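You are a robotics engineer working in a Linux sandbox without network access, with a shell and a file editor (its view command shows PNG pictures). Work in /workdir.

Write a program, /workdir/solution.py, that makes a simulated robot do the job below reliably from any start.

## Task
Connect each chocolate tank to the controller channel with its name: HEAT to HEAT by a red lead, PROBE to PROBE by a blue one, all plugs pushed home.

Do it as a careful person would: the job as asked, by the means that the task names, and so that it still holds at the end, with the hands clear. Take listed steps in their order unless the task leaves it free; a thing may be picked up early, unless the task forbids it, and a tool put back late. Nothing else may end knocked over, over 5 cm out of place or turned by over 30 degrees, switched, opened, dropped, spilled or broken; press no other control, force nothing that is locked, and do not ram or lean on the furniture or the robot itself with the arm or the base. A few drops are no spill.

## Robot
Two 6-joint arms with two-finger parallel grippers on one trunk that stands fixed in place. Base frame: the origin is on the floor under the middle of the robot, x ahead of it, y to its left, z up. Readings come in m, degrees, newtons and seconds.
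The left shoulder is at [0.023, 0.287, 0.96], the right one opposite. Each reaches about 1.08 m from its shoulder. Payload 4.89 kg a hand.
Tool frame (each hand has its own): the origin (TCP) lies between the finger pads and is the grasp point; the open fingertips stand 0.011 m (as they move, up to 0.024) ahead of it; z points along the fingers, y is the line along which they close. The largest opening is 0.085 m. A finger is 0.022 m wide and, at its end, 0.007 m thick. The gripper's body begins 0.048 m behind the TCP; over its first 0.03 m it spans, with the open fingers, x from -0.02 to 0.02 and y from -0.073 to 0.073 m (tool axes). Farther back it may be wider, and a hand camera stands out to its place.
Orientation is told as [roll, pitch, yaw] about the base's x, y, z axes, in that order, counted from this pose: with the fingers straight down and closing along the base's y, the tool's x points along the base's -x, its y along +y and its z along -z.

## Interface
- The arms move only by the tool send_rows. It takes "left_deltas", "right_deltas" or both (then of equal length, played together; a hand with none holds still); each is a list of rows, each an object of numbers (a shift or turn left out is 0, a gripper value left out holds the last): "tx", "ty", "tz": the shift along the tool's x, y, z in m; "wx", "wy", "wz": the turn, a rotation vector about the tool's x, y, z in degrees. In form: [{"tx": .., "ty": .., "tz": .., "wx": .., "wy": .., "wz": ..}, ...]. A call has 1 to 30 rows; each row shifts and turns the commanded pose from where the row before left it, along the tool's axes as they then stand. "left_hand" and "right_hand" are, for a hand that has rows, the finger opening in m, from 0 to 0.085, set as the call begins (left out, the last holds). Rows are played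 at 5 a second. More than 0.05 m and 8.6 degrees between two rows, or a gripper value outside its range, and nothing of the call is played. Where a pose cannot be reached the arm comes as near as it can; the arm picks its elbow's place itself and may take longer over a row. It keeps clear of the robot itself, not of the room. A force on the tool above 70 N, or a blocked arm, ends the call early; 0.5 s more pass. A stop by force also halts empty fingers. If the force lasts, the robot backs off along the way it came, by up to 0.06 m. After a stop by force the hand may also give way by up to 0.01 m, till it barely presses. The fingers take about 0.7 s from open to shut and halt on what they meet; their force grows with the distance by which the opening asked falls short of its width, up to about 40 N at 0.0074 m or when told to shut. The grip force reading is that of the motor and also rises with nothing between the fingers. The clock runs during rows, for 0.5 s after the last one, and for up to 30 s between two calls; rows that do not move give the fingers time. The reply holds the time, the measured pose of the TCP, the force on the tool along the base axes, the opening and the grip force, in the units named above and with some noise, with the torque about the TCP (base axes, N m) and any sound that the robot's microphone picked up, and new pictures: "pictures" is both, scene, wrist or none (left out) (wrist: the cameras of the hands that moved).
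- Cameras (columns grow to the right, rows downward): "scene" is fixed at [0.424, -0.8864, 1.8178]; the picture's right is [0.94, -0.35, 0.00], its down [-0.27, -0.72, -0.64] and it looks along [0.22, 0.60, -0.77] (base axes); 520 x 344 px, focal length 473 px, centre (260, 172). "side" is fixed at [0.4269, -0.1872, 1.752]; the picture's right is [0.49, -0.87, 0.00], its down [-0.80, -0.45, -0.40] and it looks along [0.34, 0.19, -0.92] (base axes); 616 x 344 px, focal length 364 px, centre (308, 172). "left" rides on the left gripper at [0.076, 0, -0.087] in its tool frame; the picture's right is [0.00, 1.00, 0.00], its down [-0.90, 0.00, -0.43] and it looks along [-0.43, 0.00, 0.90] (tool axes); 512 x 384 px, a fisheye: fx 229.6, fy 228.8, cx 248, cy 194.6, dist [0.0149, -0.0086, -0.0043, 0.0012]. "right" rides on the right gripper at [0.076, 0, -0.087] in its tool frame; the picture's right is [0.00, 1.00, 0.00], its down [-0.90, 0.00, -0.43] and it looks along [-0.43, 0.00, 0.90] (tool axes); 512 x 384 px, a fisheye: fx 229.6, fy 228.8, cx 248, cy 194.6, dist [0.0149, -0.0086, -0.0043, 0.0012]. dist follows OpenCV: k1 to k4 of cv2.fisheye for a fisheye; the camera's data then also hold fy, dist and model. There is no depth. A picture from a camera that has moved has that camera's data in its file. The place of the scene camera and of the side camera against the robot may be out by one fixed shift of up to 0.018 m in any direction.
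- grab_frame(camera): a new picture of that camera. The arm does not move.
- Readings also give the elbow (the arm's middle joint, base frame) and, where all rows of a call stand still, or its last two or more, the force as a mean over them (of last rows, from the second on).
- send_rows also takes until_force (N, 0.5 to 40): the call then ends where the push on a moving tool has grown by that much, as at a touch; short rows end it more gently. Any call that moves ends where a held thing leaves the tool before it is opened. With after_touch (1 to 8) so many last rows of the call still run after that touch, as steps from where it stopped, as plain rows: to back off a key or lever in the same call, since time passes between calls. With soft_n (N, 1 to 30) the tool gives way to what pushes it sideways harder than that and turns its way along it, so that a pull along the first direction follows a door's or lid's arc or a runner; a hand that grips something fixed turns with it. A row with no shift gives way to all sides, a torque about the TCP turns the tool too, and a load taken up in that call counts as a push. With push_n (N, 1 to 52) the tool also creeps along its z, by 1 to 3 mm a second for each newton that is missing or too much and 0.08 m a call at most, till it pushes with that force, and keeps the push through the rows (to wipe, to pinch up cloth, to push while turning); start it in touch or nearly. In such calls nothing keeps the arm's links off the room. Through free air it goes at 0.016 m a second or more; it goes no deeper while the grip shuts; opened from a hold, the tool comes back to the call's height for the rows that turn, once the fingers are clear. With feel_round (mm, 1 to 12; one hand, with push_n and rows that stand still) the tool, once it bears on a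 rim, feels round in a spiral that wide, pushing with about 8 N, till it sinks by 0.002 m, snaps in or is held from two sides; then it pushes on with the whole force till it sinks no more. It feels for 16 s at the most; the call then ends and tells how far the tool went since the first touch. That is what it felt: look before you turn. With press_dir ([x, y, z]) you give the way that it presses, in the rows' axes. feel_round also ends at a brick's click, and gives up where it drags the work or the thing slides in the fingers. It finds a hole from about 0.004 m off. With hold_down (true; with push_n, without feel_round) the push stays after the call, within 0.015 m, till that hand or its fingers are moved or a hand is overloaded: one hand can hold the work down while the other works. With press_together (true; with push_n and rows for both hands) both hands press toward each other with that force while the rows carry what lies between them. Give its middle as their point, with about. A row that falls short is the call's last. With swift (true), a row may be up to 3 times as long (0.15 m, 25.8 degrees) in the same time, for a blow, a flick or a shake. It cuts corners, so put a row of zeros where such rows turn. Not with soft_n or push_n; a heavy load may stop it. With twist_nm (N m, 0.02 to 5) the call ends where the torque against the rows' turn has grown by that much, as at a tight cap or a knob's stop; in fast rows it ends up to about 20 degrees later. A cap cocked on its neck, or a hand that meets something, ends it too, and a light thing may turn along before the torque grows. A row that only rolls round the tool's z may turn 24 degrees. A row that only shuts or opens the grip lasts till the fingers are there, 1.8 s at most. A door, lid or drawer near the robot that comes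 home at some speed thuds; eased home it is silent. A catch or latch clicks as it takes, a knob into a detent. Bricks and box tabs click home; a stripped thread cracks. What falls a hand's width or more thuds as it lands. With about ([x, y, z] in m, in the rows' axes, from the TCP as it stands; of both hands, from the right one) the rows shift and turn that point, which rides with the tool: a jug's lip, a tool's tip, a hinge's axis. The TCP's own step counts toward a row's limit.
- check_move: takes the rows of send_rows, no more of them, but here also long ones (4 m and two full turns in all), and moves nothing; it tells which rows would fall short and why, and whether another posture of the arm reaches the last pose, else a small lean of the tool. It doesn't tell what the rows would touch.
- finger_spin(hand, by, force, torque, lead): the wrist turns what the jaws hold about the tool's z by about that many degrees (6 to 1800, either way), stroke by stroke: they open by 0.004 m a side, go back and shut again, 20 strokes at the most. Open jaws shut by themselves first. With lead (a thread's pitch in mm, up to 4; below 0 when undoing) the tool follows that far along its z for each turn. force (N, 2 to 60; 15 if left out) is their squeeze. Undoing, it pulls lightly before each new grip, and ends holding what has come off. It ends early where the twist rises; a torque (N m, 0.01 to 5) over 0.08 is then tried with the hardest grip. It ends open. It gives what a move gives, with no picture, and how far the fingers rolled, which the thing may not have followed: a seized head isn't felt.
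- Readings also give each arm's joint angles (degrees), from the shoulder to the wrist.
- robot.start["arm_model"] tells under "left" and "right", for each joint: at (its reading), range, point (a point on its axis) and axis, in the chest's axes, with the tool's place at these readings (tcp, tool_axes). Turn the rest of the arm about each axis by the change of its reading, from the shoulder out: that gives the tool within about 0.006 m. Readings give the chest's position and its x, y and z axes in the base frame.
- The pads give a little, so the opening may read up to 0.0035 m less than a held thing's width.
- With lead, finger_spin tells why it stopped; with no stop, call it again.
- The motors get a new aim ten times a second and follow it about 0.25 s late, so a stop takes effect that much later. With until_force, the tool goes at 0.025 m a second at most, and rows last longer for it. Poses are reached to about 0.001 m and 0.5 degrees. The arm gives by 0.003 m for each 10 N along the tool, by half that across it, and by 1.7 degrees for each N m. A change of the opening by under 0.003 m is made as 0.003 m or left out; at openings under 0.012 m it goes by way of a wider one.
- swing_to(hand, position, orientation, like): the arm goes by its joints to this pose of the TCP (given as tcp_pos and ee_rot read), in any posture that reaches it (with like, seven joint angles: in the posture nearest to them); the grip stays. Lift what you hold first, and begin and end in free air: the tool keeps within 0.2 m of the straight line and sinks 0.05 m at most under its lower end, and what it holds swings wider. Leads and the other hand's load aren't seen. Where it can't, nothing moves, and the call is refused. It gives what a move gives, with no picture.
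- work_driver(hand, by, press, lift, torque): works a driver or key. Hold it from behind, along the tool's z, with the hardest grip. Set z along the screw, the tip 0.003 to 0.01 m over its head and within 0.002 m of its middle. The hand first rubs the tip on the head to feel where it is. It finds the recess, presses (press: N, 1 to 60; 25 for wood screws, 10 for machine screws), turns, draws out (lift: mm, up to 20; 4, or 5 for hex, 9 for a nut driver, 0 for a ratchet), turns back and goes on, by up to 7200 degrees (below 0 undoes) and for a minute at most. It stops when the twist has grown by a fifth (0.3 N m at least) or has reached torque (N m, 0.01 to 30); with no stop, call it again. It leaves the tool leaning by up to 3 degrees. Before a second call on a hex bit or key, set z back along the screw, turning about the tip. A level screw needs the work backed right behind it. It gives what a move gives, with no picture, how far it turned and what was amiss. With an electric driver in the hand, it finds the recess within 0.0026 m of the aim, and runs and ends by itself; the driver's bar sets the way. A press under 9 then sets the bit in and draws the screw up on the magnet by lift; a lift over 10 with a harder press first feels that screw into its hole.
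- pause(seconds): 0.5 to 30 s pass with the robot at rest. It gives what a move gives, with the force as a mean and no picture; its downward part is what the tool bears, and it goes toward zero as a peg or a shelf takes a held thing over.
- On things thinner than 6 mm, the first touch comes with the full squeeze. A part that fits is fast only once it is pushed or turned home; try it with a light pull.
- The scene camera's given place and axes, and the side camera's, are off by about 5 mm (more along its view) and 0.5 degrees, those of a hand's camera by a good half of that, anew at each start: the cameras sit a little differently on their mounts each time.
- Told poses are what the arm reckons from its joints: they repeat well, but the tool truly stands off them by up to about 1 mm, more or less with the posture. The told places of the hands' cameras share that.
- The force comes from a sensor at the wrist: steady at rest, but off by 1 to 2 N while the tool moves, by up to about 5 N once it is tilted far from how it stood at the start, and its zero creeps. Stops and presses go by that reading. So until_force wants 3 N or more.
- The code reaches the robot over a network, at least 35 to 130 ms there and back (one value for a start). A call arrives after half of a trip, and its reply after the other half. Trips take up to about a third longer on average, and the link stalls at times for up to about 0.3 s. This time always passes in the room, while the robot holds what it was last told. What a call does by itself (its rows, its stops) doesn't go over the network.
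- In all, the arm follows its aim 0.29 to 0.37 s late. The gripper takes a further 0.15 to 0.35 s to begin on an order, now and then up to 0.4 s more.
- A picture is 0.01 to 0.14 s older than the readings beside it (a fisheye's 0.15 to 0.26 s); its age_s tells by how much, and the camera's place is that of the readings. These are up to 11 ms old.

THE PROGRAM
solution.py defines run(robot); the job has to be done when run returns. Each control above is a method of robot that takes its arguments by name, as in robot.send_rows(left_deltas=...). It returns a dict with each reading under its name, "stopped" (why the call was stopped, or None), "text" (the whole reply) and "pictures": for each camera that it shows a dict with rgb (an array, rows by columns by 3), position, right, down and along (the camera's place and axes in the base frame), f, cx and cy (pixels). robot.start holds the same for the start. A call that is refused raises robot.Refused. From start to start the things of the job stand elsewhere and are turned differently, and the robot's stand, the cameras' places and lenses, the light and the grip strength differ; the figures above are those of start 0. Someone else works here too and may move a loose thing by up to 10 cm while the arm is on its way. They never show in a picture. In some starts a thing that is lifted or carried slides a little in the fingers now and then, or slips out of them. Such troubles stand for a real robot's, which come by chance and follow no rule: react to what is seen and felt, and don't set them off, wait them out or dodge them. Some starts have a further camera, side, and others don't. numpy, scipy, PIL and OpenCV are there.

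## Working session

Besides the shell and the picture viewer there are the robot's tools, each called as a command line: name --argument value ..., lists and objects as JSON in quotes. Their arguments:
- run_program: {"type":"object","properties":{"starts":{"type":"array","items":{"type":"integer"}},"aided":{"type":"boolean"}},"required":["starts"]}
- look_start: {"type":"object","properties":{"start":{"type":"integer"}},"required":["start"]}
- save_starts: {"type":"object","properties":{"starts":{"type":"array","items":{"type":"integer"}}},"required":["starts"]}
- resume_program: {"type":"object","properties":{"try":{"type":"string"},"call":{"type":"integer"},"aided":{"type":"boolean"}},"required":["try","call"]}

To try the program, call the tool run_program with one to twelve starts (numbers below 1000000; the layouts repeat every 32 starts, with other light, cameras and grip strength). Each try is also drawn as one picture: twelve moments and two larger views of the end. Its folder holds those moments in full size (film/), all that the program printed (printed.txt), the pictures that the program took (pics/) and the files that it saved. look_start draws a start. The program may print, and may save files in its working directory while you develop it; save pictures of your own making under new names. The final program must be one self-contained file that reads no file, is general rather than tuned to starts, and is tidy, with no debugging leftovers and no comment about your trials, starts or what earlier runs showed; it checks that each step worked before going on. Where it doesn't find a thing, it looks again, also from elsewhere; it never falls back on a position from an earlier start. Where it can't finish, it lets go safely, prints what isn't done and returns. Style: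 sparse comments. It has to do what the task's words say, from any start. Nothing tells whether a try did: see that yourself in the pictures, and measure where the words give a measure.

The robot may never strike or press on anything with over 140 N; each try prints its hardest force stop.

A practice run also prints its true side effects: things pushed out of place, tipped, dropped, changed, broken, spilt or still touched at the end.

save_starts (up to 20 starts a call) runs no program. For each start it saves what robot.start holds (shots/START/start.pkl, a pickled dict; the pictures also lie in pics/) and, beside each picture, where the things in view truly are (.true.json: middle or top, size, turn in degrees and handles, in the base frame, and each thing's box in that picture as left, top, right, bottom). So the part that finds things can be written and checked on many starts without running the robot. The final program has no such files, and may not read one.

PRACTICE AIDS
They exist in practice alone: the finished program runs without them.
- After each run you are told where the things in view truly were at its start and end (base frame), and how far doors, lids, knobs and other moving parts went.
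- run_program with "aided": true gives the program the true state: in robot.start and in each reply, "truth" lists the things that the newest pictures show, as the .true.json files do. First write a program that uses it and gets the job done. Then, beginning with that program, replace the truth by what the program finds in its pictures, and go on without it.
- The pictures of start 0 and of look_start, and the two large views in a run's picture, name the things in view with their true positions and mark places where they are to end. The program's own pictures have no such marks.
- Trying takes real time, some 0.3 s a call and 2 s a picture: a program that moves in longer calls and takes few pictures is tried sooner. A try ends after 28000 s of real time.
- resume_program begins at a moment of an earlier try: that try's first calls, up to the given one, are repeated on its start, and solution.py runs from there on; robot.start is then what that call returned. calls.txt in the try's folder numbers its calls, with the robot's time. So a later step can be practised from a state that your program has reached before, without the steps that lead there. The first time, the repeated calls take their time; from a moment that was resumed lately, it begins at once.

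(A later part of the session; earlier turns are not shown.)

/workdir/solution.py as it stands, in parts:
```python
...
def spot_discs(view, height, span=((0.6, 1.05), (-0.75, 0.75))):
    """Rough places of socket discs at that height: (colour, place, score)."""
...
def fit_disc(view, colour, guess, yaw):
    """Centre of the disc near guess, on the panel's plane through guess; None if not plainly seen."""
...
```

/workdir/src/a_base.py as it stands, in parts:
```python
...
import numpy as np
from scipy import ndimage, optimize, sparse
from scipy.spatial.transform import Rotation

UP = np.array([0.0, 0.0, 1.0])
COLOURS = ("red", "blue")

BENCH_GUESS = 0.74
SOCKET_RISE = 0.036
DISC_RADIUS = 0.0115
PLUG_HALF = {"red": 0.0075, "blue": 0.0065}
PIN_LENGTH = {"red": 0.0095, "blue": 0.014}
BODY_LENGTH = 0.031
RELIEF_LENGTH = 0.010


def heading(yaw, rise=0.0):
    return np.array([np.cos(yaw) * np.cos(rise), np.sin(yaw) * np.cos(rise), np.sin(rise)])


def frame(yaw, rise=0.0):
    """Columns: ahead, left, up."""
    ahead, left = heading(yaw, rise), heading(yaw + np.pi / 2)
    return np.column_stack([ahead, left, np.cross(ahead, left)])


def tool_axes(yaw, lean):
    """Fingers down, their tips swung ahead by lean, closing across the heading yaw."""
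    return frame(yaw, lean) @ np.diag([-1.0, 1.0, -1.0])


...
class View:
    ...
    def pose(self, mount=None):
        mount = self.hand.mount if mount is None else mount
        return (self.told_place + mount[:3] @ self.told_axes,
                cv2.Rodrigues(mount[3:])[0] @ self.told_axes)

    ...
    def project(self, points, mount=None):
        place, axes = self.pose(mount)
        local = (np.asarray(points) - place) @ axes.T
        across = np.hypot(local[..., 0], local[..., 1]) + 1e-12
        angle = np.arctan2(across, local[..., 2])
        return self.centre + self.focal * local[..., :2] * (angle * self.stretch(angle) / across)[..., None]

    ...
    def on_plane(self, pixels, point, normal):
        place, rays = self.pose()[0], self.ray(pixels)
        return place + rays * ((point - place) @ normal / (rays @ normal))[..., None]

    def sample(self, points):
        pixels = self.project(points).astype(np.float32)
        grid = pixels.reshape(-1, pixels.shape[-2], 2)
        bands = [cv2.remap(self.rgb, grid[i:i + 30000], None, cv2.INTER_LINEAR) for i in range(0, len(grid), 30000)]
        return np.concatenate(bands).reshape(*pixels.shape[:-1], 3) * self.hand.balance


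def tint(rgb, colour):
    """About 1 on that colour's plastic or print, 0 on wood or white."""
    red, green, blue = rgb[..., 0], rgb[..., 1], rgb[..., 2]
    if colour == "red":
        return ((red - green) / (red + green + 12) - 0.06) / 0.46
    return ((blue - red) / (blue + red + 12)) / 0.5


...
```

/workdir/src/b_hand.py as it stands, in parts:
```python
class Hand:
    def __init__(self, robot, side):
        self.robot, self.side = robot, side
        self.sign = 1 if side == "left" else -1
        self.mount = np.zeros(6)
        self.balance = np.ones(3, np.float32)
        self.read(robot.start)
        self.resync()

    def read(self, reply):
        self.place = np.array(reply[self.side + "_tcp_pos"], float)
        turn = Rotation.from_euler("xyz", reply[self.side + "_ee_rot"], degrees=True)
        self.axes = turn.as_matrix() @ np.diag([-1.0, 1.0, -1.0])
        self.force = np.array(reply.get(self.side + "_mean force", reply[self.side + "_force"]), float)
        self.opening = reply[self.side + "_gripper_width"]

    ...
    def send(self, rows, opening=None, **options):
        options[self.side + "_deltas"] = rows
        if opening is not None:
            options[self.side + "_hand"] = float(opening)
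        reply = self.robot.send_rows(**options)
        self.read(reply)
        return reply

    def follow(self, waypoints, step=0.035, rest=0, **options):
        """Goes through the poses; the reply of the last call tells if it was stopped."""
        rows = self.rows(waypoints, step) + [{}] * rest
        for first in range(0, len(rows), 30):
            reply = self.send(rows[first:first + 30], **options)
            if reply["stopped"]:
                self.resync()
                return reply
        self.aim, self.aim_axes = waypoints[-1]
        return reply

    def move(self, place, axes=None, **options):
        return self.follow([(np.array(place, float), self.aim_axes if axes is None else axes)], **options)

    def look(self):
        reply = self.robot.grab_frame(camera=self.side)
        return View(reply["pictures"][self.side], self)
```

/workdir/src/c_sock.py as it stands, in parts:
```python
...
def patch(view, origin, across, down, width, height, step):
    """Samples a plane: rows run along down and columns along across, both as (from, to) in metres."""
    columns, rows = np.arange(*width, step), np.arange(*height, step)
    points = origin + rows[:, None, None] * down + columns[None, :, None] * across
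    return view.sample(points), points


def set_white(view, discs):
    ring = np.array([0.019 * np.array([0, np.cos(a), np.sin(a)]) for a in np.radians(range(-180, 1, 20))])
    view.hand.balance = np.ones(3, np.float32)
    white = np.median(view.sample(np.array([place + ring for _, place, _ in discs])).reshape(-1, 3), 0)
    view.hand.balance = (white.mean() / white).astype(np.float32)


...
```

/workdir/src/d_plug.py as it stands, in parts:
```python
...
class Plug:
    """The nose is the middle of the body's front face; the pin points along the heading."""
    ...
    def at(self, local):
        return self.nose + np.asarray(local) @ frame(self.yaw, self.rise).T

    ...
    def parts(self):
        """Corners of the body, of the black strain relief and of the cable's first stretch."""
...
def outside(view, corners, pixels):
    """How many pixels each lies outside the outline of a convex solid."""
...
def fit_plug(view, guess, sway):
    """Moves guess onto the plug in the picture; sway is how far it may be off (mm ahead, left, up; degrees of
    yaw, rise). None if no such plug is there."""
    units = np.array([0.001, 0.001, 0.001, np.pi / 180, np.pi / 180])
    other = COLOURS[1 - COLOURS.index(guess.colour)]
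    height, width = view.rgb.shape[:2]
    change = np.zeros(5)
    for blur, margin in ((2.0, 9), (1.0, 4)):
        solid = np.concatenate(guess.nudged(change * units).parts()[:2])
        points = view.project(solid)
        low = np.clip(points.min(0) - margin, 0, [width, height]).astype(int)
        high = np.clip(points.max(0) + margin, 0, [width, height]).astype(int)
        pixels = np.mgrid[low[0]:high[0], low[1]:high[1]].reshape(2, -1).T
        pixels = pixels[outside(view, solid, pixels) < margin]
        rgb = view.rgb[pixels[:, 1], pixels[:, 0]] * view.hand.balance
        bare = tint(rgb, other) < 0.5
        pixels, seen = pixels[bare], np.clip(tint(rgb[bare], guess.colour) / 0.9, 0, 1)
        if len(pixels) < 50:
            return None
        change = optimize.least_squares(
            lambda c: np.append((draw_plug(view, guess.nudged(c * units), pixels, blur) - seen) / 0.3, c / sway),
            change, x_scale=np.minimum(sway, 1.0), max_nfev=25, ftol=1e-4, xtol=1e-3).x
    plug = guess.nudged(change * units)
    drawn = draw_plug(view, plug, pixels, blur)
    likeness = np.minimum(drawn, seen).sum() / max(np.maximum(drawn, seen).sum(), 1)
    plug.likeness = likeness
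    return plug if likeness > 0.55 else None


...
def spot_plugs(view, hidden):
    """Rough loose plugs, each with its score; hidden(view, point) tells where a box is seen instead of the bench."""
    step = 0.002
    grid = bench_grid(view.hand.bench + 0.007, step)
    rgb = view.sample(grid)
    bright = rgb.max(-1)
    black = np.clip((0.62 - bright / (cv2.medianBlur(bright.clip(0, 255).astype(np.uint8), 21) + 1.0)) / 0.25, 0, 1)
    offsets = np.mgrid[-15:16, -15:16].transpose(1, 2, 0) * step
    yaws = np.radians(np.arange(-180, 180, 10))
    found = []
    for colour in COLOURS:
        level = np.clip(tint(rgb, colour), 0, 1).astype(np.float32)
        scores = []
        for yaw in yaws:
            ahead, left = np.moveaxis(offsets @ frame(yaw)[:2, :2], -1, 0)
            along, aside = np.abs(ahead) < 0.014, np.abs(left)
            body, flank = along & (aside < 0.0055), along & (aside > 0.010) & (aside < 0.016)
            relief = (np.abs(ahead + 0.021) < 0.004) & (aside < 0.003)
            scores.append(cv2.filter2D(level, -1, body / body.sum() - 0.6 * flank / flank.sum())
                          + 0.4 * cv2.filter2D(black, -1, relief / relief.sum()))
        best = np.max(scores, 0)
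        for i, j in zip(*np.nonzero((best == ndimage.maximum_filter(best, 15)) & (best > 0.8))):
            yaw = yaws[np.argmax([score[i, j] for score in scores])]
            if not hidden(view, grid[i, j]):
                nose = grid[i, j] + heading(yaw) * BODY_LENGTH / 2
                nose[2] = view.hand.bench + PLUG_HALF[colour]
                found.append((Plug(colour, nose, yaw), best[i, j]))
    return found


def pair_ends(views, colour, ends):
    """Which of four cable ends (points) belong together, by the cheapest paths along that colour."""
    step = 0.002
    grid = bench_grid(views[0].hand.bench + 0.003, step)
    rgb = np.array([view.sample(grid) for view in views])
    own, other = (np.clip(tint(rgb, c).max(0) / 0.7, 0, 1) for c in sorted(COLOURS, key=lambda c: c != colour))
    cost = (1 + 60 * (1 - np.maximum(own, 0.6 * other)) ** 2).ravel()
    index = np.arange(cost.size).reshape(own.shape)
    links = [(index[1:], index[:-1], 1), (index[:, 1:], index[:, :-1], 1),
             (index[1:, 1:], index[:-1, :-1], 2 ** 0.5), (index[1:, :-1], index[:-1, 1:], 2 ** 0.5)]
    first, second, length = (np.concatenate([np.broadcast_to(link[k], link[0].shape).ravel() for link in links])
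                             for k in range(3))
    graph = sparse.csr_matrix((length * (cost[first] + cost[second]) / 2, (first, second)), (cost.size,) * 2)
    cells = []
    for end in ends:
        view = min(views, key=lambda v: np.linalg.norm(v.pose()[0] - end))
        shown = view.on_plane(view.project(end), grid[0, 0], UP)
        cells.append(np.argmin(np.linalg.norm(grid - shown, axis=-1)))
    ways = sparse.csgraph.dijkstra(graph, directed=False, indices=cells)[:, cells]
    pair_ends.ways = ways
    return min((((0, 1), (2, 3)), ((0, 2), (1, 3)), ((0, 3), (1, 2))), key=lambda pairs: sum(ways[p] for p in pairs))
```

View /workdir/tmp/a.png

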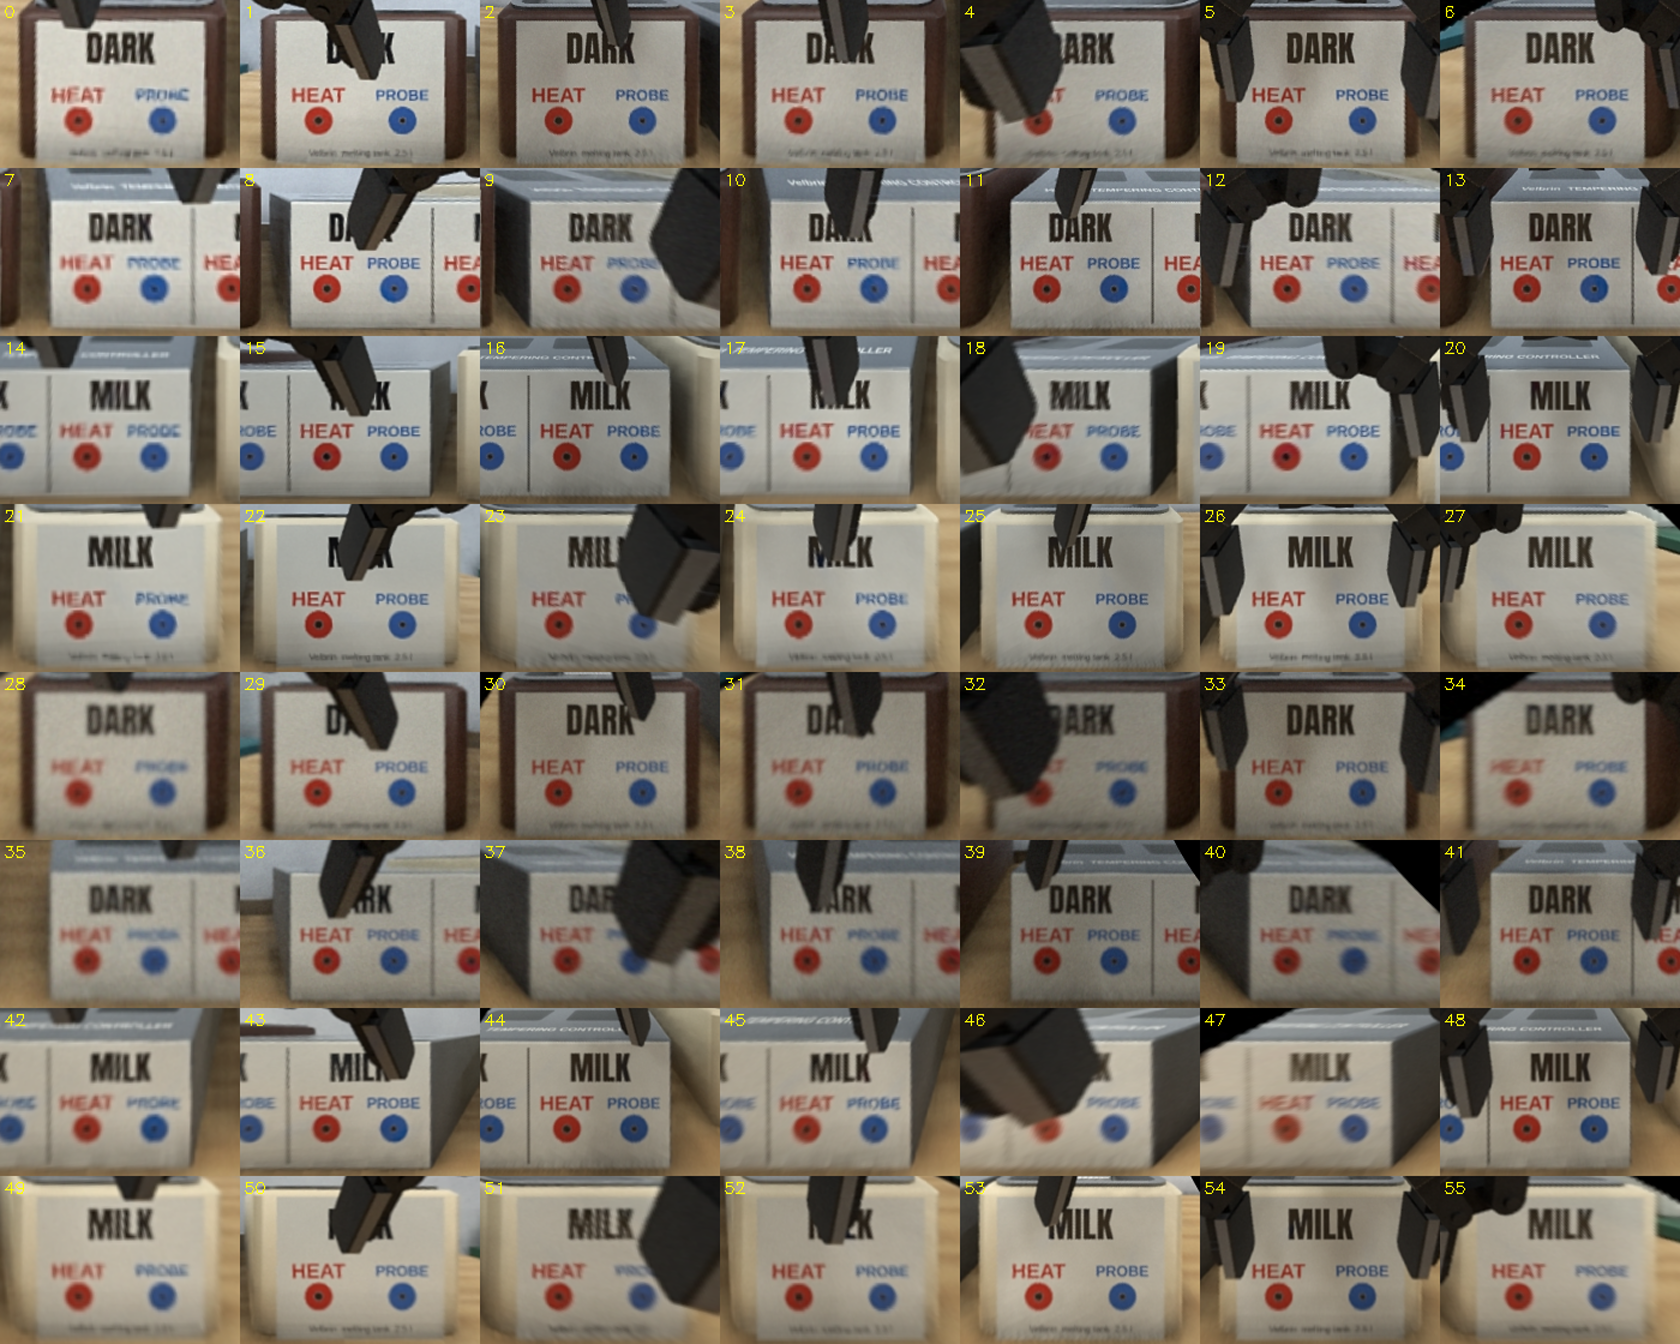

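```bash
cd /workdir && cat > src/e_survey.py <<'EOF'


@dataclass(eq=False)
class Socket:
    colour: str
    place: np.ndarray
    yaw: float = 0.0
    neighbour: "Socket" = None
    mate: "Socket" = None
    filled: bool = False

    @property
    def panel(self):
        return (self.place + self.neighbour.place) / 2

    def square_up(self):
        across = (self.place - self.neighbour.place) * np.sign(self.place[1] - self.neighbour.place[1])
        self.yaw = self.neighbour.yaw = np.arctan2(-across[0], across[1])


def find_sockets(hands):
    """The eight sockets from left to right, roughly."""
    sockets = []
    for x, y, z in ((0.68, 0.14, 0.96), (0.66, 0.24, 0.99), (0.70, 0.06, 0.94)):
        for hand in hands:
            hand.move([x, hand.sign * y - 0.05, z], tool_axes(0, np.radians(30)), opening=WIDE, rest=3)
            view = hand.look()
            discs = spot_discs(view, BENCH_GUESS + SOCKET_RISE)
            if discs:
                set_white(view, discs)
                discs = spot_discs(view, BENCH_GUESS + SOCKET_RISE)
            for colour, place, _ in sorted(discs, key=lambda disc: -disc[2]):
                if all(s.colour != colour or abs(s.place[1] - place[1]) > 0.06 for s in sockets):
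                    sockets.append(Socket(colour, place))
            hand.park()
        sockets.sort(key=lambda s: -s.place[1])
        pairs = list(zip(sockets[::2], sockets[1::2]))
        if len(sockets) == 8 and all(a.colour != b.colour and np.linalg.norm(a.place - b.place) < 0.1 for a, b in pairs):
            for a, b in pairs:
                a.neighbour, b.neighbour = b, a
                a.square_up()
            return sockets
        if len(sockets) >= 8:
            sockets = []
    return None


def calibrate(hand, own, sockets):
    """Finds the camera's mount and the places of the hand's own four sockets; gives the views that face its
    two panels, or None if the pictures disagree."""
    middle, views = np.mean([s.place for s in own], 0), []
    for yaw, lean, distance in ((0, 30, 0.36), (0, 42, 0.22), (-35, 28, 0.23), (0, 15, 0.25), (35, 28, 0.23)):
        axes = tool_axes(np.radians(yaw), np.radians(lean))
        place = middle - axes @ (CAMERA_PLACE + distance * CAMERA_ALONG)
        hand.move([*place[:2], max(place[2], middle[2] + 0.045)], axes, rest=3)
        views.append(hand.look())
    for socket in own[::2]:
        hand.move(socket.panel - 0.055 * heading(socket.yaw) + 0.075 * UP, tool_axes(socket.yaw, LEAN), rest=3)
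        views.append(hand.look())
    hand.move(hand.aim + [-0.05, 0, 0.1])
    hand.park()

    near = sorted((replace(s) for s in sockets), key=lambda s: np.linalg.norm(s.place - middle))[:6]
    places = np.array([s.place for s in near])
    for _ in range(3):
        sightings = []
        for view, (i, socket) in itertools.product(views, enumerate(near)):
            sight = places[i] - view.pose()[0]
            if sight @ heading(socket.yaw) > 0.45 * np.linalg.norm(sight):
                centre = fit_disc(view, socket.colour, places[i], socket.yaw)
                if centre is not None:
                    sightings.append((view, i, view.project(centre)))

        def misfit(millis, sightings=sightings, start=places):
            mount, points = millis[:6] / 1000, millis[6:].reshape(-1, 3) / 1000
            errors = [(view.project(points[i], mount) - pixel) / 0.2 for view, i, pixel in sightings]
            return np.concatenate(errors + [millis[:3] / 3, millis[3:6] / 5, (points - start).ravel() / 0.05])

        fit = optimize.least_squares(misfit, np.append(hand.mount, places) * 1000, loss="soft_l1")
        hand.mount, places = fit.x[:6] / 1000, fit.x[6:].reshape(-1, 3) / 1000
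    agreed = [i for k, (_, i, _) in enumerate(sightings) if np.hypot(*fit.fun[2 * k:2 * k + 2]) < 4]
    index = [int(np.argmin([np.linalg.norm(s.place - socket.place) for s in near])) for socket in own]
    note("cal", hand.side, len(sightings), len(agreed), [agreed.count(i) for i in index], hand.mount * 1000, places[index] * 1000)  # dev
    if min(agreed.count(i) for i in index) < 4 or len(agreed) < 0.8 * len(sightings):
        hand.mount = np.zeros(6)
        return None
    for socket, i in zip(own, index):
        socket.place = places[i]
    for socket in own:
        socket.square_up()
    hand.bench = np.mean([s.place[2] for s in own]) - SOCKET_RISE
    return views[-2:]


def read_name(view, socket):
    """The name printed over a panel's sockets, as a normalised picture."""
    rgb, _ = patch(view, socket.panel, -frame(socket.yaw)[:, 1], -UP, (-0.04, 0.04), (-0.084, -0.03), 0.0005)
    shade = rgb.max(-1) / np.percentile(rgb.max(-1), 75)
    blots, _ = ndimage.label(shade < 0.6)
    rim = np.concatenate([blots[0], blots[-1], blots[:, 0], blots[:, -1]])
    letters = [box for k, box in enumerate(ndimage.find_objects(blots), 1)
               if k not in rim and box[0].stop - box[0].start > 24]
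    if not letters:
        return None
    rows, columns = (slice(min(box[k].start for box in letters), max(box[k].stop for box in letters)) for k in (0, 1))
    word = cv2.GaussianBlur(cv2.resize(shade[rows, columns], (64, 28), interpolation=cv2.INTER_AREA), (0, 0), 1.0)
    word = word.ravel() - word.mean()
    return word / np.linalg.norm(word)


def survey(hands):
    """The sockets, each with the one that its lead has to join it to; None if something wasn't plainly seen."""
    sockets = find_sockets(hands)
    if sockets is None:
        return None
    views = []
    for hand, own in zip(hands, (sockets[:4], sockets[4:])):
        facing = calibrate(hand, own, sockets)
        if facing is None:
            return None
        views += facing
    names = [read_name(view, socket) for view, socket in zip(views, sockets[::2])]
    if any(name is None for name in names):
        return None
    worst, best = sorted((min(names[a] @ names[b] for a, b in pairs), pairs) for pairs in PAIRINGS)[1:]
    note("names", best, worst)  # dev
    if best[0] < worst[0] + 0.1:
        return None
    for a, b in best[1]:
        for first, second in itertools.product(sockets[2 * a:2 * a + 2], sockets[2 * b:2 * b + 2]):
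            if first.colour == second.colour:
                first.mate, second.mate = second, first
    return sockets
EOF
python3 - <<'EOF'
s=open('/workdir/src/a_base.py').read()
s=s.replace('''COLOURS = ("red", "blue")
''','''COLOURS = ("red", "blue")
PAIRINGS = (((0, 1), (2, 3)), ((0, 2), (1, 3)), ((0, 3), (1, 2)))

CAMERA_PLACE = np.array([0.076, 0.0, -0.087])
CAMERA_ALONG = np.array([-0.43, 0.0, 0.90])
FINGERTIP = 0.0235
WIDE = 0.085
LEAN = np.radians(15)
''')
s=s.replace("RELIEF_LENGTH = 0.010\n","RELIEF_LENGTH = 0.010\nPANEL_HALF_WIDTH = 0.092\nBOX_HEIGHT = 0.128\n")
s=s.replace("from scipy import ndimage, optimize, sparse\n","from scipy import ndimage, optimize, sparse\nfrom scipy.sparse.csgraph import dijkstra\n")
open('/workdir/src/a_base.py','w').write(s)
s=open('/workdir/src/d_plug.py').read()
s=s.replace("sparse.csgraph.dijkstra","dijkstra")
s=s.replace("min((((0, 1), (2, 3)), ((0, 2), (1, 3)), ((0, 3), (1, 2))), key","min(PAIRINGS, key")
s=s.replace("    pair_ends.ways = ways\n","    note('ways', colour, ways[np.triu_indices(4, 1)].round())  # dev\n")
s=s.replace("plug.likeness = likeness\n","plug.likeness = likeness  # dev\n").replace("likeness > 0.55","likeness > 0.6")
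s=s.replace('''    """Rough loose plugs, each with its score;''','''    """Rough loose plugs;''')
s=s.replace("if not hidden(view, grid[i, j]):","if np.linalg.norm((grid[i, j] - view.pose()[0])[:2]) < 0.42 and not hidden(view, grid[i, j]):")
s=s.replace("found.append((Plug(colour, nose, yaw), best[i, j]))","found.append(Plug(colour, nose, yaw))")
open('/workdir/src/d_plug.py','w').write(s)
s=open('/workdir/src/b_hand.py').read()
s=s.replace("        self.balance = np.ones(3, np.float32)\n","        self.balance = np.ones(3, np.float32)\n        self.bench = BENCH_GUESS\n")
s=s.replace('''        self.aim, self.aim_axes = waypoints[-1]
''','''        self.aim, self.aim_axes = waypoints[-1]
        if rest and np.linalg.norm(self.place - self.aim) > 0.008:
            note("short", self.side, self.aim, self.place, reply["text"][:300])  # dev
''')
s=s.replace('''    def look(self):
        reply = self.robot.grab_frame(camera=self.side)
''','''    def park(self):
        self.move([0.6, self.sign * 0.40 - 0.05, 1.03], tool_axes(0, 0), step=0.045)

    def look(self):
        reply = self.robot.grab_frame(camera=self.side)
        keep(self, reply)  # dev
''')
open('/workdir/src/b_hand.py','w').write(s)
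EOF
cat > src/z_job.py <<'EOF'


def grasp_pose(plug, bench, back=0.0165, clearance=0.0015):
    """The tool's pose with the fingertips astride the plug, back behind its nose."""
    axes = tool_axes(plug.yaw, LEAN)
    place = plug.nose - back * heading(plug.yaw) - FINGERTIP * axes[:, 2]
    place[2] = bench + TOUCH_HEIGHT + clearance
    return place, axes


def crowding(views, plug, back=0.0165, lowest=0.003):
    """Square millimetres of cable where the open fingers have to come down."""
    half = PLUG_HALF[plug.colour]
    aside = np.arange(half + 0.001, half + FINGER_GAP + 0.009, 0.001)
    heights = np.arange(lowest, SOCKET_RISE + 0.008, 0.002)
    up, ahead, left = np.meshgrid(heights, np.arange(-0.012, 0.0125, 0.001) - back, [*aside, *-aside], indexing="ij")
    points = Plug(plug.colour, plug.nose, plug.yaw).at(np.stack([ahead - up * np.tan(LEAN), left, up - half], -1))
    filled = []
    for view in views:
        rgb, pixels = view.sample(points), view.project(points)
        itself = np.min([outside(view, part, pixels) for part in plug.parts()], 0) < 2
        filled.append([(tint(rgb, colour) > 0.45) & ~(itself & (colour == plug.colour)) for colour in COLOURS])
    return np.all(filled, 0).any(0).sum((1, 2)).max()


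class Job:
    def __init__(self, robot):
        self.hands = [Hand(robot, "left"), Hand(robot, "right")]
        self.sockets = None
        self.overviews = []
        self.rounds = 0

    def in_box(self, points, margin):
        inside = False
        for socket in self.sockets[::2]:
            ahead, left, up = np.moveaxis((points - socket.panel) @ frame(socket.yaw), -1, 0)
            inside = inside | ((ahead > -margin) & (np.abs(left) < PANEL_HALF_WIDTH + margin)
                               & (up < BOX_HEIGHT - SOCKET_RISE + margin))
        return inside

    def hidden(self, view, point):
        """Whether a box or a seated plug stands between the camera and that point of the bench."""
        sight = np.linspace(point, view.pose()[0], 150)
        seated = [np.linalg.norm(sight - (s.place - BODY_LENGTH / 2 * heading(s.yaw)), axis=1).min()
                  for s in self.sockets if s.filled]
        return self.in_box(sight, 0.004).any() or min(seated, default=1.0) < 0.012

    def find_plugs(self, shift):
        self.overviews, plugs = [], []
        for hand, own in zip(self.hands, (self.sockets[:4], self.sockets[4:])):
            station = np.mean([s.place for s in own], 0) + [-0.15, hand.sign * 0.07, 0.22] + shift * [1, hand.sign, 1]
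            hand.move(station, tool_axes(0, 0), step=0.045, opening=WIDE, rest=3)
            view = hand.look()
            self.overviews.append(view)
            fits = (fit_plug(view, guess, LYING) for guess in spot_plugs(view, self.hidden))
            plugs += [(np.linalg.norm(plug.nose - view.pose()[0]), plug) for plug in fits if plug]
        kept = []
        for _, plug in sorted(plugs, key=lambda entry: entry[0]):
            if all(other.colour != plug.colour or np.linalg.norm(other.nose - plug.nose) > 0.012 for other in kept):
                kept.append(plug)
        return kept

    def assign(self, plugs):
        """(plug, socket) for the loose plugs, such that each lead ends in two sockets that are mates."""
        orders = []
        for colour in COLOURS:
            empty = [s for s in self.sockets if s.colour == colour and not s.filled]
            loose = sorted((p for p in plugs if p.colour == colour), key=lambda p: -p.nose[1])
            if len(loose) != len(empty):
                continue
            ends = loose + [s.mate for s in empty if s.mate.filled]
            leads = [ends] if ends else []
            if len(ends) == 4:
                tails = [(end if end in loose else self.seated(end)).at([-BODY_LENGTH - RELIEF_LENGTH - 0.004, 0, 0])
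                         for end in ends]
                leads = [[ends[a], ends[b]] for a, b in pair_ends(self.overviews, colour, tails)]
            untouched = [s for s in empty if not s.mate.filled and s.place[1] > s.mate.place[1]]
            for first, second in leads:
                if second in loose and untouched:
                    socket = untouched.pop(0)
                    orders += [(first, socket), (second, socket.mate)]
                elif first in loose and second not in loose:
                    orders.append((first, second.mate))
        return orders

    def seated(self, socket):
        return Plug(socket.colour, socket.place.copy(), socket.yaw)

    def choose_hand(self, *poses):
        def stretch(hand):
            return max(np.linalg.norm((place - WRIST_BACK * axes[:, 2])[:2] - SHOULDER * [1, hand.sign])
                       for place, axes in poses)

        return min(self.hands, key=stretch)

    def take(self, hand, plug):
        """Grips the plug and lifts it; gives the plug as it lies in the tool's frame, or None."""
        half = PLUG_HALF[plug.colour]
        opening = 2 * (half + FINGER_GAP)
        place, axes = grasp_pose(plug, hand.bench)
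        hand.follow([(place + 0.14 * UP, axes), (place + HOVER * UP, axes)], opening=opening, rest=3)
        view = hand.look()
        rough = replace(plug, nose=np.append(plug.nose[:2], hand.bench + half))
        plug = fit_plug(view, rough, LYING)
        if plug is None:
            note("not at hover")  # dev
            return None
        overview = min(self.overviews, key=lambda v: np.linalg.norm(v.pose()[0] - plug.nose))
        note("hover", (plug.nose - rough.nose) * 1000, np.degrees(plug.yaw - rough.yaw), plug.likeness, "crowd", crowding([view], plug), crowding([overview], plug), crowding([view, overview], plug))  # dev
        place, axes = grasp_pose(plug, hand.bench)
        hand.move(place + 0.025 * UP, axes)
        reply = hand.move(place + 0.004 * UP, step=0.004, until_force=4)
        if not reply["stopped"]:
            reply = hand.move(place - 0.006 * UP, step=0.001, until_force=3.5)
        note("touch", reply["stopped"], (hand.place - place) * 1000)  # dev
        if hand.place[2] > place[2] + 0.002:
            return None
        hand.move([*place[:2], hand.place[2] + 0.0015], axes)
        hand.send([{}] * 4, opening=0.0)
        note("width", hand.opening, hand.force)  # dev
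        if abs(hand.opening - 2 * half) > 0.002:
            hand.send([{}] * 3, opening=opening)
            return None
        held = fit_plug(hand.look(), replace(plug, rise=0.0), GRIPPED)
        if held is None:
            note("not seen in grip")  # dev
            hand.send([{}] * 3, opening=opening)
            return None
        grip = (held.nose - hand.place) @ hand.axes
        note("grip", grip * 1000, (held.nose - plug.nose) * 1000, np.degrees([held.yaw - plug.yaw, held.rise]), held.likeness)  # dev
        return grip

    def insert(self, hand, grip, socket):
        ahead, left = frame(socket.yaw).T[:2]
        axes = tool_axes(socket.yaw, LEAN)
        place = np.append(socket.place[:2], hand.bench + SOCKET_RISE)
        inward = left * np.sign((socket.neighbour.place - socket.place) @ left)
        gate = place - 0.03 * ahead + 0.04 * inward + CARRY * UP - axes @ grip
        lifted = np.append(hand.aim[:2], gate[2])
        reply = hand.follow([(lifted, hand.aim_axes), (gate, axes)], step=0.012, rest=3)
        if reply["stopped"]:
            note("carry stopped", reply["text"][:300])  # dev
            return False
        view = hand.look()
        expected = Plug(socket.colour, hand.place + hand.axes @ grip, socket.yaw)
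        held = fit_plug(view, expected, GRIPPED)
        centre = fit_disc(view, socket.colour, place, socket.yaw)
        if held is None or centre is None:
            note("gate fail", held, centre)  # dev
            return False
        centre = view.on_plane(view.project(centre), place, UP)
        note("gate", (held.nose - expected.nose) * 1000, np.degrees([held.yaw - expected.yaw, held.rise]), held.likeness, "socket", (centre - place) * 1000, hand.force)  # dev
        home = centre - axes @ ((held.nose - hand.place) @ hand.axes)
        pin = PIN_LENGTH[socket.colour]
        before = home - (pin + 0.005) * ahead
        hand.move(before + CARRY * UP, step=0.015)
        for aside, up in SEARCH:
            offset = (aside * left + up * UP) / 1000
            hand.move(before + offset, axes, step=0.006, rest=2)
            note("before", (hand.place - before - offset) * 1000, hand.force)  # dev
            reply = hand.move(home + offset - 0.001 * ahead, step=0.001, until_force=9)
            gap = (home - hand.place) @ ahead
            note("probe", aside, up, bool(reply["stopped"]), gap * 1000, hand.force, heard(reply))  # dev
            if gap > pin - 0.003:
                continue
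            sound = "snap" in reply["text"]
            reply = hand.move(hand.aim + 0.016 * ahead, step=0.001, until_force=22)
            gap = (home - hand.place) @ ahead
            note("push", reply["stopped"], (hand.place - home) * 1000, hand.force, heard(reply))  # dev
            if sound or "snap" in reply["text"]:
                hand.send([{}] * 3, opening=2 * (PLUG_HALF[socket.colour] + FINGER_GAP))
                hand.move(hand.aim + 0.05 * UP - 0.012 * ahead, step=0.012, rest=3)  # dev
                hand.look()  # dev
                return True
        hand.move(before, axes, step=0.006)
        return False

    def put_down(self, hand):
        hand.move(hand.aim - 0.07 * heading(0) + 0.02 * UP, step=0.012)
        hand.move([*hand.aim[:2], hand.bench + TOUCH_HEIGHT + 0.002], step=0.004, until_force=4)
        hand.send([{}] * 3, opening=0.03)

    def connect(self):
        centre = np.mean([s.place[1] for s in self.sockets])
        shifts = itertools.cycle(np.array([[0, 0, 0], [0.04, 0.06, 0.02], [-0.03, -0.04, 0.04]]))
        shift, failures = next(shifts), 0
        while failures < 6 and not all(s.filled for s in self.sockets):
            plugs = self.find_plugs(shift)
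            orders = self.assign(plugs)
            note("plugs", [(p.colour[0], *(p.nose[:2] * 1000).round().astype(int).tolist(), round(np.degrees(p.yaw))) for p in plugs], len(orders))  # dev
            if not orders:
                shift, failures = next(shifts), failures + 1
                continue

            def rank(order):
                plug, socket = order
                overview = min(self.overviews, key=lambda v: np.linalg.norm(v.pose()[0] - plug.nose))
                lead = abs((socket.place[1] + socket.mate.place[1]) / 2 - centre)
                return crowding([overview], plug) > 12, not socket.mate.filled, lead, abs(socket.place[1] - centre)

            plug, socket = min(orders, key=rank)
            note("ORDER", self.sockets.index(socket), plug.colour, plug.nose, np.degrees(plug.yaw), [int(rank(o)[0]) for o in orders])  # dev
            hand = self.choose_hand(grasp_pose(plug, BENCH_GUESS), grasp_pose(self.seated(socket), BENCH_GUESS))
            next(other for other in self.hands if other is not hand).park()
            grip = self.take(hand, plug)
            if grip is not None:
                socket.filled = self.insert(hand, grip, socket)
                if not socket.filled:
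                    self.put_down(hand)
            failures += not socket.filled
            hand.move(hand.aim + 0.12 * UP - 0.03 * heading(0), step=0.025)


def run(robot):
    job = Job(robot)
    for hand in job.hands:
        hand.park()
    for _ in range(3):
        job.sockets = job.sockets or survey(job.hands)
    job.connect()
    job.find_plugs(np.zeros(3))  # dev
    print("filled", [int(s.filled) for s in job.sockets])  # dev
    for hand in job.hands:
        hand.park()
EOF
python3 - <<'EOF'
s=open('/workdir/src/a_base.py').read()
s=s.replace("LEAN = np.radians(15)\n","""LEAN = np.radians(15)
TOUCH_HEIGHT = 0.0262
SHOULDER = np.array([0.06, 0.42])
WRIST_BACK = 0.242
FINGER_GAP = 0.005
HOVER = 0.045
CARRY = 0.024
LYING = np.array([10, 10, 0.2, 20, 0.5])
GRIPPED = np.array([8, 3, 0.05, 2, 0.3])
SEARCH = ((0, 0), (0, 1.8), (0, -1.8), (1.6, 0.9), (-1.6, 0.9), (-1.6, -0.9), (1.6, -0.9), (0, 3.6), (0, -3.6))
""")
open('/workdir/src/a_base.py','w').write(s)
EOF
cat > dev/hooks.py <<'EOF'


import pickle, time
np.set_printoptions(precision=2, suppress=True, linewidth=250)
_LOG = []
_N = [0]
def note(*a):
    with open("log.txt", "a") as f:
        print("[%d]" % len(_LOG), *[round(float(x), 4) if isinstance(x, (float, np.floating)) else x for x in a], file=f)
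def heard(reply):
    return [l for l in reply["text"].split("\n") if "heard" in l]
def keep(hand, reply):
    e = dict(side=hand.side, pic=reply["pictures"][hand.side], place=hand.place, axes=hand.axes, opening=hand.opening,
             mount=hand.mount.copy(), balance=hand.balance.copy(), bench=hand.bench, truth=reply.get("truth"), time=reply.get("time_s"))
    _LOG.append(None)
    with open("views.pkl", "ab") as f:
        pickle.dump(e, f)
EOF
cat > build.sh <<'EOF'
#!/bin/bash
cd /workdir
if [ "$1" = final ]; then cat src/*.py | grep -v '# dev$' > solution.py; else cat src/*.py dev/hooks.py > solution.py; fi
python3 -c "import solution" && wc -l solution.py
EOF
chmod +x build.sh; ./build.sh
```

```text
761 solution.py
```

run_program --starts '[0]' --aided true

```text
start 0: the program ran to its end; ended at 442 s after 238 calls; force stops 0; side effects: none; picture: runs/008_start0/film.png
truly, at the start (base frame, m): red lead middle [0.715, 0.225, 0.743]; red plug middle [0.831, 0.272, 0.747], turned -100.0 degrees; red plug middle [0.81, 0.143, 0.747], turned -100.0 degrees; blue lead middle [0.669, 0.003, 0.743]; blue plug middle [0.758, 0.094, 0.746], turned -75.0 degrees; blue plug middle [0.791, -0.032, 0.746], turned -75.0 degrees; red lead middle [0.672, -0.209, 0.743]; red plug middle [0.781, -0.147, 0.747], turned -92.0 degrees; red plug middle [0.777, -0.277, 0.747], turned -92.0 degrees; blue lead middle [0.637, -0.346, 0.743]; blue plug middle [0.764, -0.331, 0.746], turned -114.0 degrees; blue plug middle [0.711, -0.45, 0.746], turned -114.0 degrees
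truly, at the end (base frame, m): red lead middle [0.759, 0.083, 0.76]; red plug middle [0.852, 0.183, 0.776], turned -91.0 degrees; red plug middle [0.865, -0.012, 0.776], turned -90.0 degrees; blue lead middle [0.757, 0.02, 0.757]; blue plug middle [0.853, 0.112, 0.776], turned -91.0 degrees; blue plug middle [0.867, -0.068, 0.776], turned -90.0 degrees; red lead middle [0.759, -0.228, 0.756]; red plug middle [0.864, -0.132, 0.776], turned -90.0 degrees; red plug middle [0.85, -0.327, 0.775], turned -87.0 degrees; blue lead middle [0.761, -0.292, 0.76]; blue plug middle [0.866, -0.188, 0.776], turned -90.0 degrees; blue plug middle [0.855, -0.397, 0.776], turned -87.0 degrees
filled [1, 1, 1, 1, 1, 1, 1, 1]
```

```bash
cd /workdir && cat runs/008_start0/log.txt
```

```text
[9] cal left 39 39 [7, 7, 7, 7] [-1.1  -1.09 -1.52  7.26  3.2  -1.7 ] [[868.16 180.56 777.62]
 [867.17 110.55 777.8 ]
 [880.81 -14.09 777.93]
 [880.88 -70.04 777.97]]
[16] cal right 36 36 [7, 7, 7, 5] [ 0.56 -2.47  6.32 -1.55 -1.23  2.14] [[ 879.08 -131.37  776.05]
 [ 879.34 -187.28  775.89]
 [ 865.2  -325.2   775.58]
 [ 868.82 -395.13  775.44]]
[16] names (np.float32(0.97471035), ((0, 1), (2, 3))) (np.float32(0.24856389), ((0, 2), (1, 3)))
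[18] ways red [ 935. 7926. 8240. 7064. 7384.  732.]
[18] ways blue [1608. 4300. 4274. 4619. 4593.  794.]
[18] plugs [('b', 775, -336, -24), ('b', 722, -454, -24), ('b', 770, 95, 15), ('r', 791, -277, -2), ('r', 824, 139, -9), ('b', 804, -30, 15), ('r', 795, -147, -2), ('r', 846, 267, -10)] 8
[18] ORDER 3 blue [ 0.8  -0.03  0.75] 15.2098 [0, 0, 0, 0, 0, 0, 0, 0]
[19] hover [-0.59  3.18 -0.82] -0.0459 0.8794 crowd 0 0 0
[19] touch stopped in row 8 (right hand): the force on the tool changed by as much as was asked; the commanded pose now lies on the row's line, as far along as the tool got [-0.34  0.97 -1.84]
[19] width 0.0128 [ 0.09 -0.27 -0.29]
[20] grip [-15.79   0.13  26.36] [ 0.19  0.68 -0.03] [ 0.26 -1.81] 0.8193
[21] gate [ 0.73  0.25 -0.07] [ 0.5  -0.77] 0.8252 socket [-1.47  2.75  0.  ] [-0.27 -0.03 -0.26]
[21] before [0.19 0.32 0.22] [-0.25  0.06 -0.47]
[21] probe 0 0 True 4.8088 [-1.5 -0.3 -3.3] []
[21] push stopped in row 16 (right hand): the force on the tool changed by as much as was asked; the commanded pose now lies on the row's line, as far along as the tool got [ 0.89  0.29 -0.48] [-2.3 -0.6 -3.2] ['heard: snap']
[24] ways red [ 898. 6660. 7176. 5841. 6357.  776.]
[24] ways blue [5144. 5370. 1821.  782. 5097. 5323.]
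[24] plugs [('b', 775, -335, -24), ('b', 722, -454, -24), ('b', 771, 97, 25), ('r', 791, -276, -2), ('r', 825, 139, -9), ('r', 795, -147, -2), ('r', 846, 267, -9)] 7
[24] ORDER 1 blue [0.77 0.1  0.75] 25.4805 [0, 0, 0, 0, 0, 0, 0]
[25] hover [ 0.44  1.14 -0.69] -0.1467 0.8745 crowd 0 0 0
[25] touch stopped in row 11 (left hand): the force on the tool changed by as much as was asked; the commanded pose now lies on the row's line, as far along as the tool got [ 0.78 -0.7  -2.73]
[25] width 0.0132 [-0.32  0.11 -0.21]
[26] grip [-16.64  -0.58  25.9 ] [ 0.51 -0.15 -0.09] [ 0.94 -1.07] 0.8398
[27] gate [ 0.66  0.18 -0.05] [ 0.55 -0.74] 0.8605 socket [ 0.53 -0.04  0.  ] [-0.23  0.04 -0.6 ]
[27] before [0.42 0.1  0.01] [ 0.    0.06 -0.35]
[27] probe 0 0 True 11.7846 [ 0.   1.  -1.5] []
[27] before [ 1.02 -0.6   1.51] [ 0.14  0.75 -0.59]
[27] probe 0 1.8 True 13.6645 [-0.9 -0.2 -0.6] []
[27] before [0.52 0.5  0.31] [ 0.01  0.26 -0.81]
[27] probe 0 -1.8 True 4.7853 [ 0.3  0.4 -1.4] []
[27] push stopped in row 13 (left hand): the force on the tool changed by as much as was asked; the commanded pose now lies on the row's line, as far along as the tool got [ 0.32  0.57 -0.69] [-1.5  0.6 -0.5] ['heard: snap']
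[30] ways red [ 840. 6478. 7259. 5676. 6457.  781.]
[30] plugs [('b', 775, -335, -24), ('b', 722, -454, -24), ('r', 791, -277, -2), ('r', 825, 139, -9), ('r', 795, -147, -3), ('r', 846, 267, -10)] 6
[30] ORDER 4 red [ 0.8  -0.15  0.75] -2.6786 [0, 0, 0, 0, 0, 0]
[31] hover [ 0.6   0.   -0.65] 1.0158 0.9027 crowd 0 0 0
[31] touch stopped in row 10 (right hand): the force on the tool changed by as much as was asked; the commanded pose now lies on the row's line, as far along as the tool got [ 1.84 -0.49 -1.64]
[31] width 0.0147 [-0.11  0.2  -0.17]
[32] grip [-17.11   0.01  25.22] [ 0.34  0.03 -0.11] [-0.67 -0.84] 0.7421
[33] gate [-0.22  0.22 -0.15] [-0.28 -1.04] 0.7745 socket [0.71 0.33 0.  ] [-0.2   0.02 -0.59]
[33] before [ 0.25  0.14 -0.93] [-0.08 -0.17 -0.33]
[33] probe 0 0 True 5.8556 [ 0.6  0.  -0.2] []
[33] push stopped in row 13 (right hand): the force on the tool changed by as much as was asked; the commanded pose now lies on the row's line, as far along as the tool got [-0.55 -0.03 -0.83] [-2.5  0.  -0.4] ['heard: snap']
[36] ways red [ 924. 6020. 5179. 5096. 4255.  841.]
[36] plugs [('b', 775, -335, -24), ('b', 722, -454, -24), ('r', 792, -279, -12), ('r', 825, 139, -9), ('r', 846, 267, -10)] 5
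[36] ORDER 6 red [ 0.79 -0.28  0.75] -12.3786 [0, 0, 0, 0, 0]
[37] hover [ 0.44 -0.09 -0.53] 0.1911 0.8923 crowd 0 0 0
[37] touch stopped in row 9 (right hand): the force on the tool changed by as much as was asked; the commanded pose now lies on the row's line, as far along as the tool got [ 1.93 -0.52 -1.74]
[37] width 0.0147 [-0.3   0.12 -0.13]
[38] grip [-16.61  -0.04  25.44] [ 0.02 -0.5  -0.12] [-1.07 -1.22] 0.7849
[39] gate [ 0.11  0.4  -0.18] [-0.13 -1.78] 0.7775 socket [0.39 0.4  0.  ] [-0.62  0.21 -0.48]
[39] before [0.3  0.17 0.2 ] [-0.08  0.12 -0.32]
[39] probe 0 0 True 6.3097 [ 1.7 -0.3 -0.6] []
[39] push stopped in row 16 (right hand): the force on the tool changed by as much as was asked; the commanded pose now lies on the row's line, as far along as the tool got [-0.38 -0.28 -0.3 ] [-1.7 -0.7 -1. ] ['heard: snap']
[42] plugs [('b', 775, -336, -24), ('b', 722, -454, -24), ('r', 825, 139, -9), ('r', 847, 267, -10)] 4
[42] ORDER 7 blue [ 0.72 -0.45  0.75] -23.9351 [0, 0, 1, 0]
[43] hover [ 0.92 -0.59 -0.79] -0.1377 0.8833 crowd 0 0 0
[43] touch stopped in row 9 (right hand): the force on the tool changed by as much as was asked; the commanded pose now lies on the row's line, as far along as the tool got [ 1.6  -0.58 -1.74]
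[43] width 0.0128 [-0.87  0.28  0.06]
[44] grip [-15.38   0.59  26.37] [ 0.31  0.69 -0.04] [ 0.63 -1.23] 0.8467
[45] gate [ 0.88  0.18 -0.05] [ 0.24 -0.65] 0.8451 socket [-0.28  0.1   0.  ] [-0.39 -0.02 -0.74]
[45] before [ 0.35 -0.3   0.02] [-0.46 -0.07 -0.38]
[45] probe 0 0 True 4.4147 [-1.5 -0.5 -2.8] []
[45] push stopped in row 15 (right hand): the force on the tool changed by as much as was asked; the commanded pose now lies on the row's line, as far along as the tool got [ 1.17  0.32 -0.58] [-1.4 -0.7 -3.5] ['heard: snap']
[48] plugs [('b', 775, -335, -27), ('r', 825, 139, -9), ('r', 846, 267, -10)] 3
[48] ORDER 2 red [0.82 0.14 0.75] -9.1905 [0, 0, 1]
[49] hover [ 1.25  0.31 -0.48] -0.2049 0.9077 crowd 0 0 0
[49] touch stopped in row 9 (left hand): the force on the tool changed by as much as was asked; the commanded pose now lies on the row's line, as far along as the tool got [ 0.59 -1.33 -3.13]
[49] width 0.0147 [-0.37  0.31 -0.95]
[50] grip [-15.97  -0.51  23.88] [-0.9  -0.47 -0.04] [ 0.63 -1.55] 0.8471
[51] gate [-0.08 -0.67 -0.11] [ 0.02 -1.72] 0.7812 socket [0.32 0.11 0.  ] [-0.42  0.78 -0.95]
[51] before [ 0.39 -0.45 -0.17] [-0.39  0.47 -0.79]
[51] probe 0 0 True 6.5094 [-0.8 -0.4 -0.7] []
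[51] before [-0.01  0.75  0.33] [-0.02  0.34 -0.94]
[51] probe 0 1.8 True 10.0084 [-0.9 -1.2 -5.9] []
[51] before [0.59 0.35 3.03] [-0.02  0.27 -1.08]
[51] probe 0 -1.8 True 6.4084 [-1.   0.2 -3.2] []
[51] push stopped in row 16 (left hand): the force on the tool changed by as much as was asked; the commanded pose now lies on the row's line, as far along as the tool got [-1.01  0.23  0.03] [-2.2  1.  -5.2] ['heard: snap']
[54] plugs [('b', 776, -335, -27), ('r', 830, 237, 50)] 2
[54] ORDER 0 red [0.83 0.24 0.75] 49.5192 [0, 1]
[55] hover [ 0.92  0.54 -0.61] -0.2886 0.9028 crowd 0 0 0
[55] touch stopped in row 11 (left hand): the force on the tool changed by as much as was asked; the commanded pose now lies on the row's line, as far along as the tool got [ 2.53  0.55 -2.93]
[55] width 0.0147 [ 0.37  0.25 -0.45]
[56] grip [-16.74  -1.05  24.28] [ 1.05 -0.84 -0.06] [-0.64 -1.2 ] 0.8217
[57] gate [ 0.7   0.25 -0.11] [ 0.13 -1.88] 0.8521 socket [0.43 0.05 0.  ] [-0.05  0.44 -0.92]
[57] before [-0.25 -0.03  0.13] [-0.45  0.39 -0.76]
[57] probe 0 0 True 5.7555 [ 0.   0.4 -0.9] []
[57] push stopped in row 13 (left hand): the force on the tool changed by as much as was asked; the commanded pose now lies on the row's line, as far along as the tool got [-0.45  0.18 -0.17] [-3.2  1.8 -1.5] ['heard: snap']
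[60] plugs [('b', 775, -335, -27)] 1
[60] ORDER 5 blue [ 0.78 -0.34  0.75] -27.0274 [1]
[61] hover [ 1.1  -0.37 -0.82] -0.2417 0.8739 crowd 116 105 93
[61] touch stopped in row 7 (right hand): the force on the tool changed by as much as was asked; the commanded pose now lies on the row's line, as far along as the tool got [-0.1   1.07  1.86]
[61] width 0.0132 [-0.4   0.73  0.39]
[62] grip [-15.48   0.63  30.31] [ 0.27  0.52 -0.05] [ 0.36 -0.88] 0.8511
[63] gate [ 0.55 -0.15 -0.09] [ 0.66 -1.  ] 0.8491 socket [0.58 0.31 0.  ] [-0.1  -0.09 -0.41]
[63] before [ 1.22 -0.07  0.51] [-0.22 -0.04 -0.28]
[63] probe 0 0 True 4.778 [-0.5  0.2 -1. ] []
[63] push stopped in row 14 (right hand): the force on the tool changed by as much as was asked; the commanded pose now lies on the row's line, as far along as the tool got [ 0.62  0.54 -0.99] [-4.   0.9 -0.3] ['heard: snap']
```

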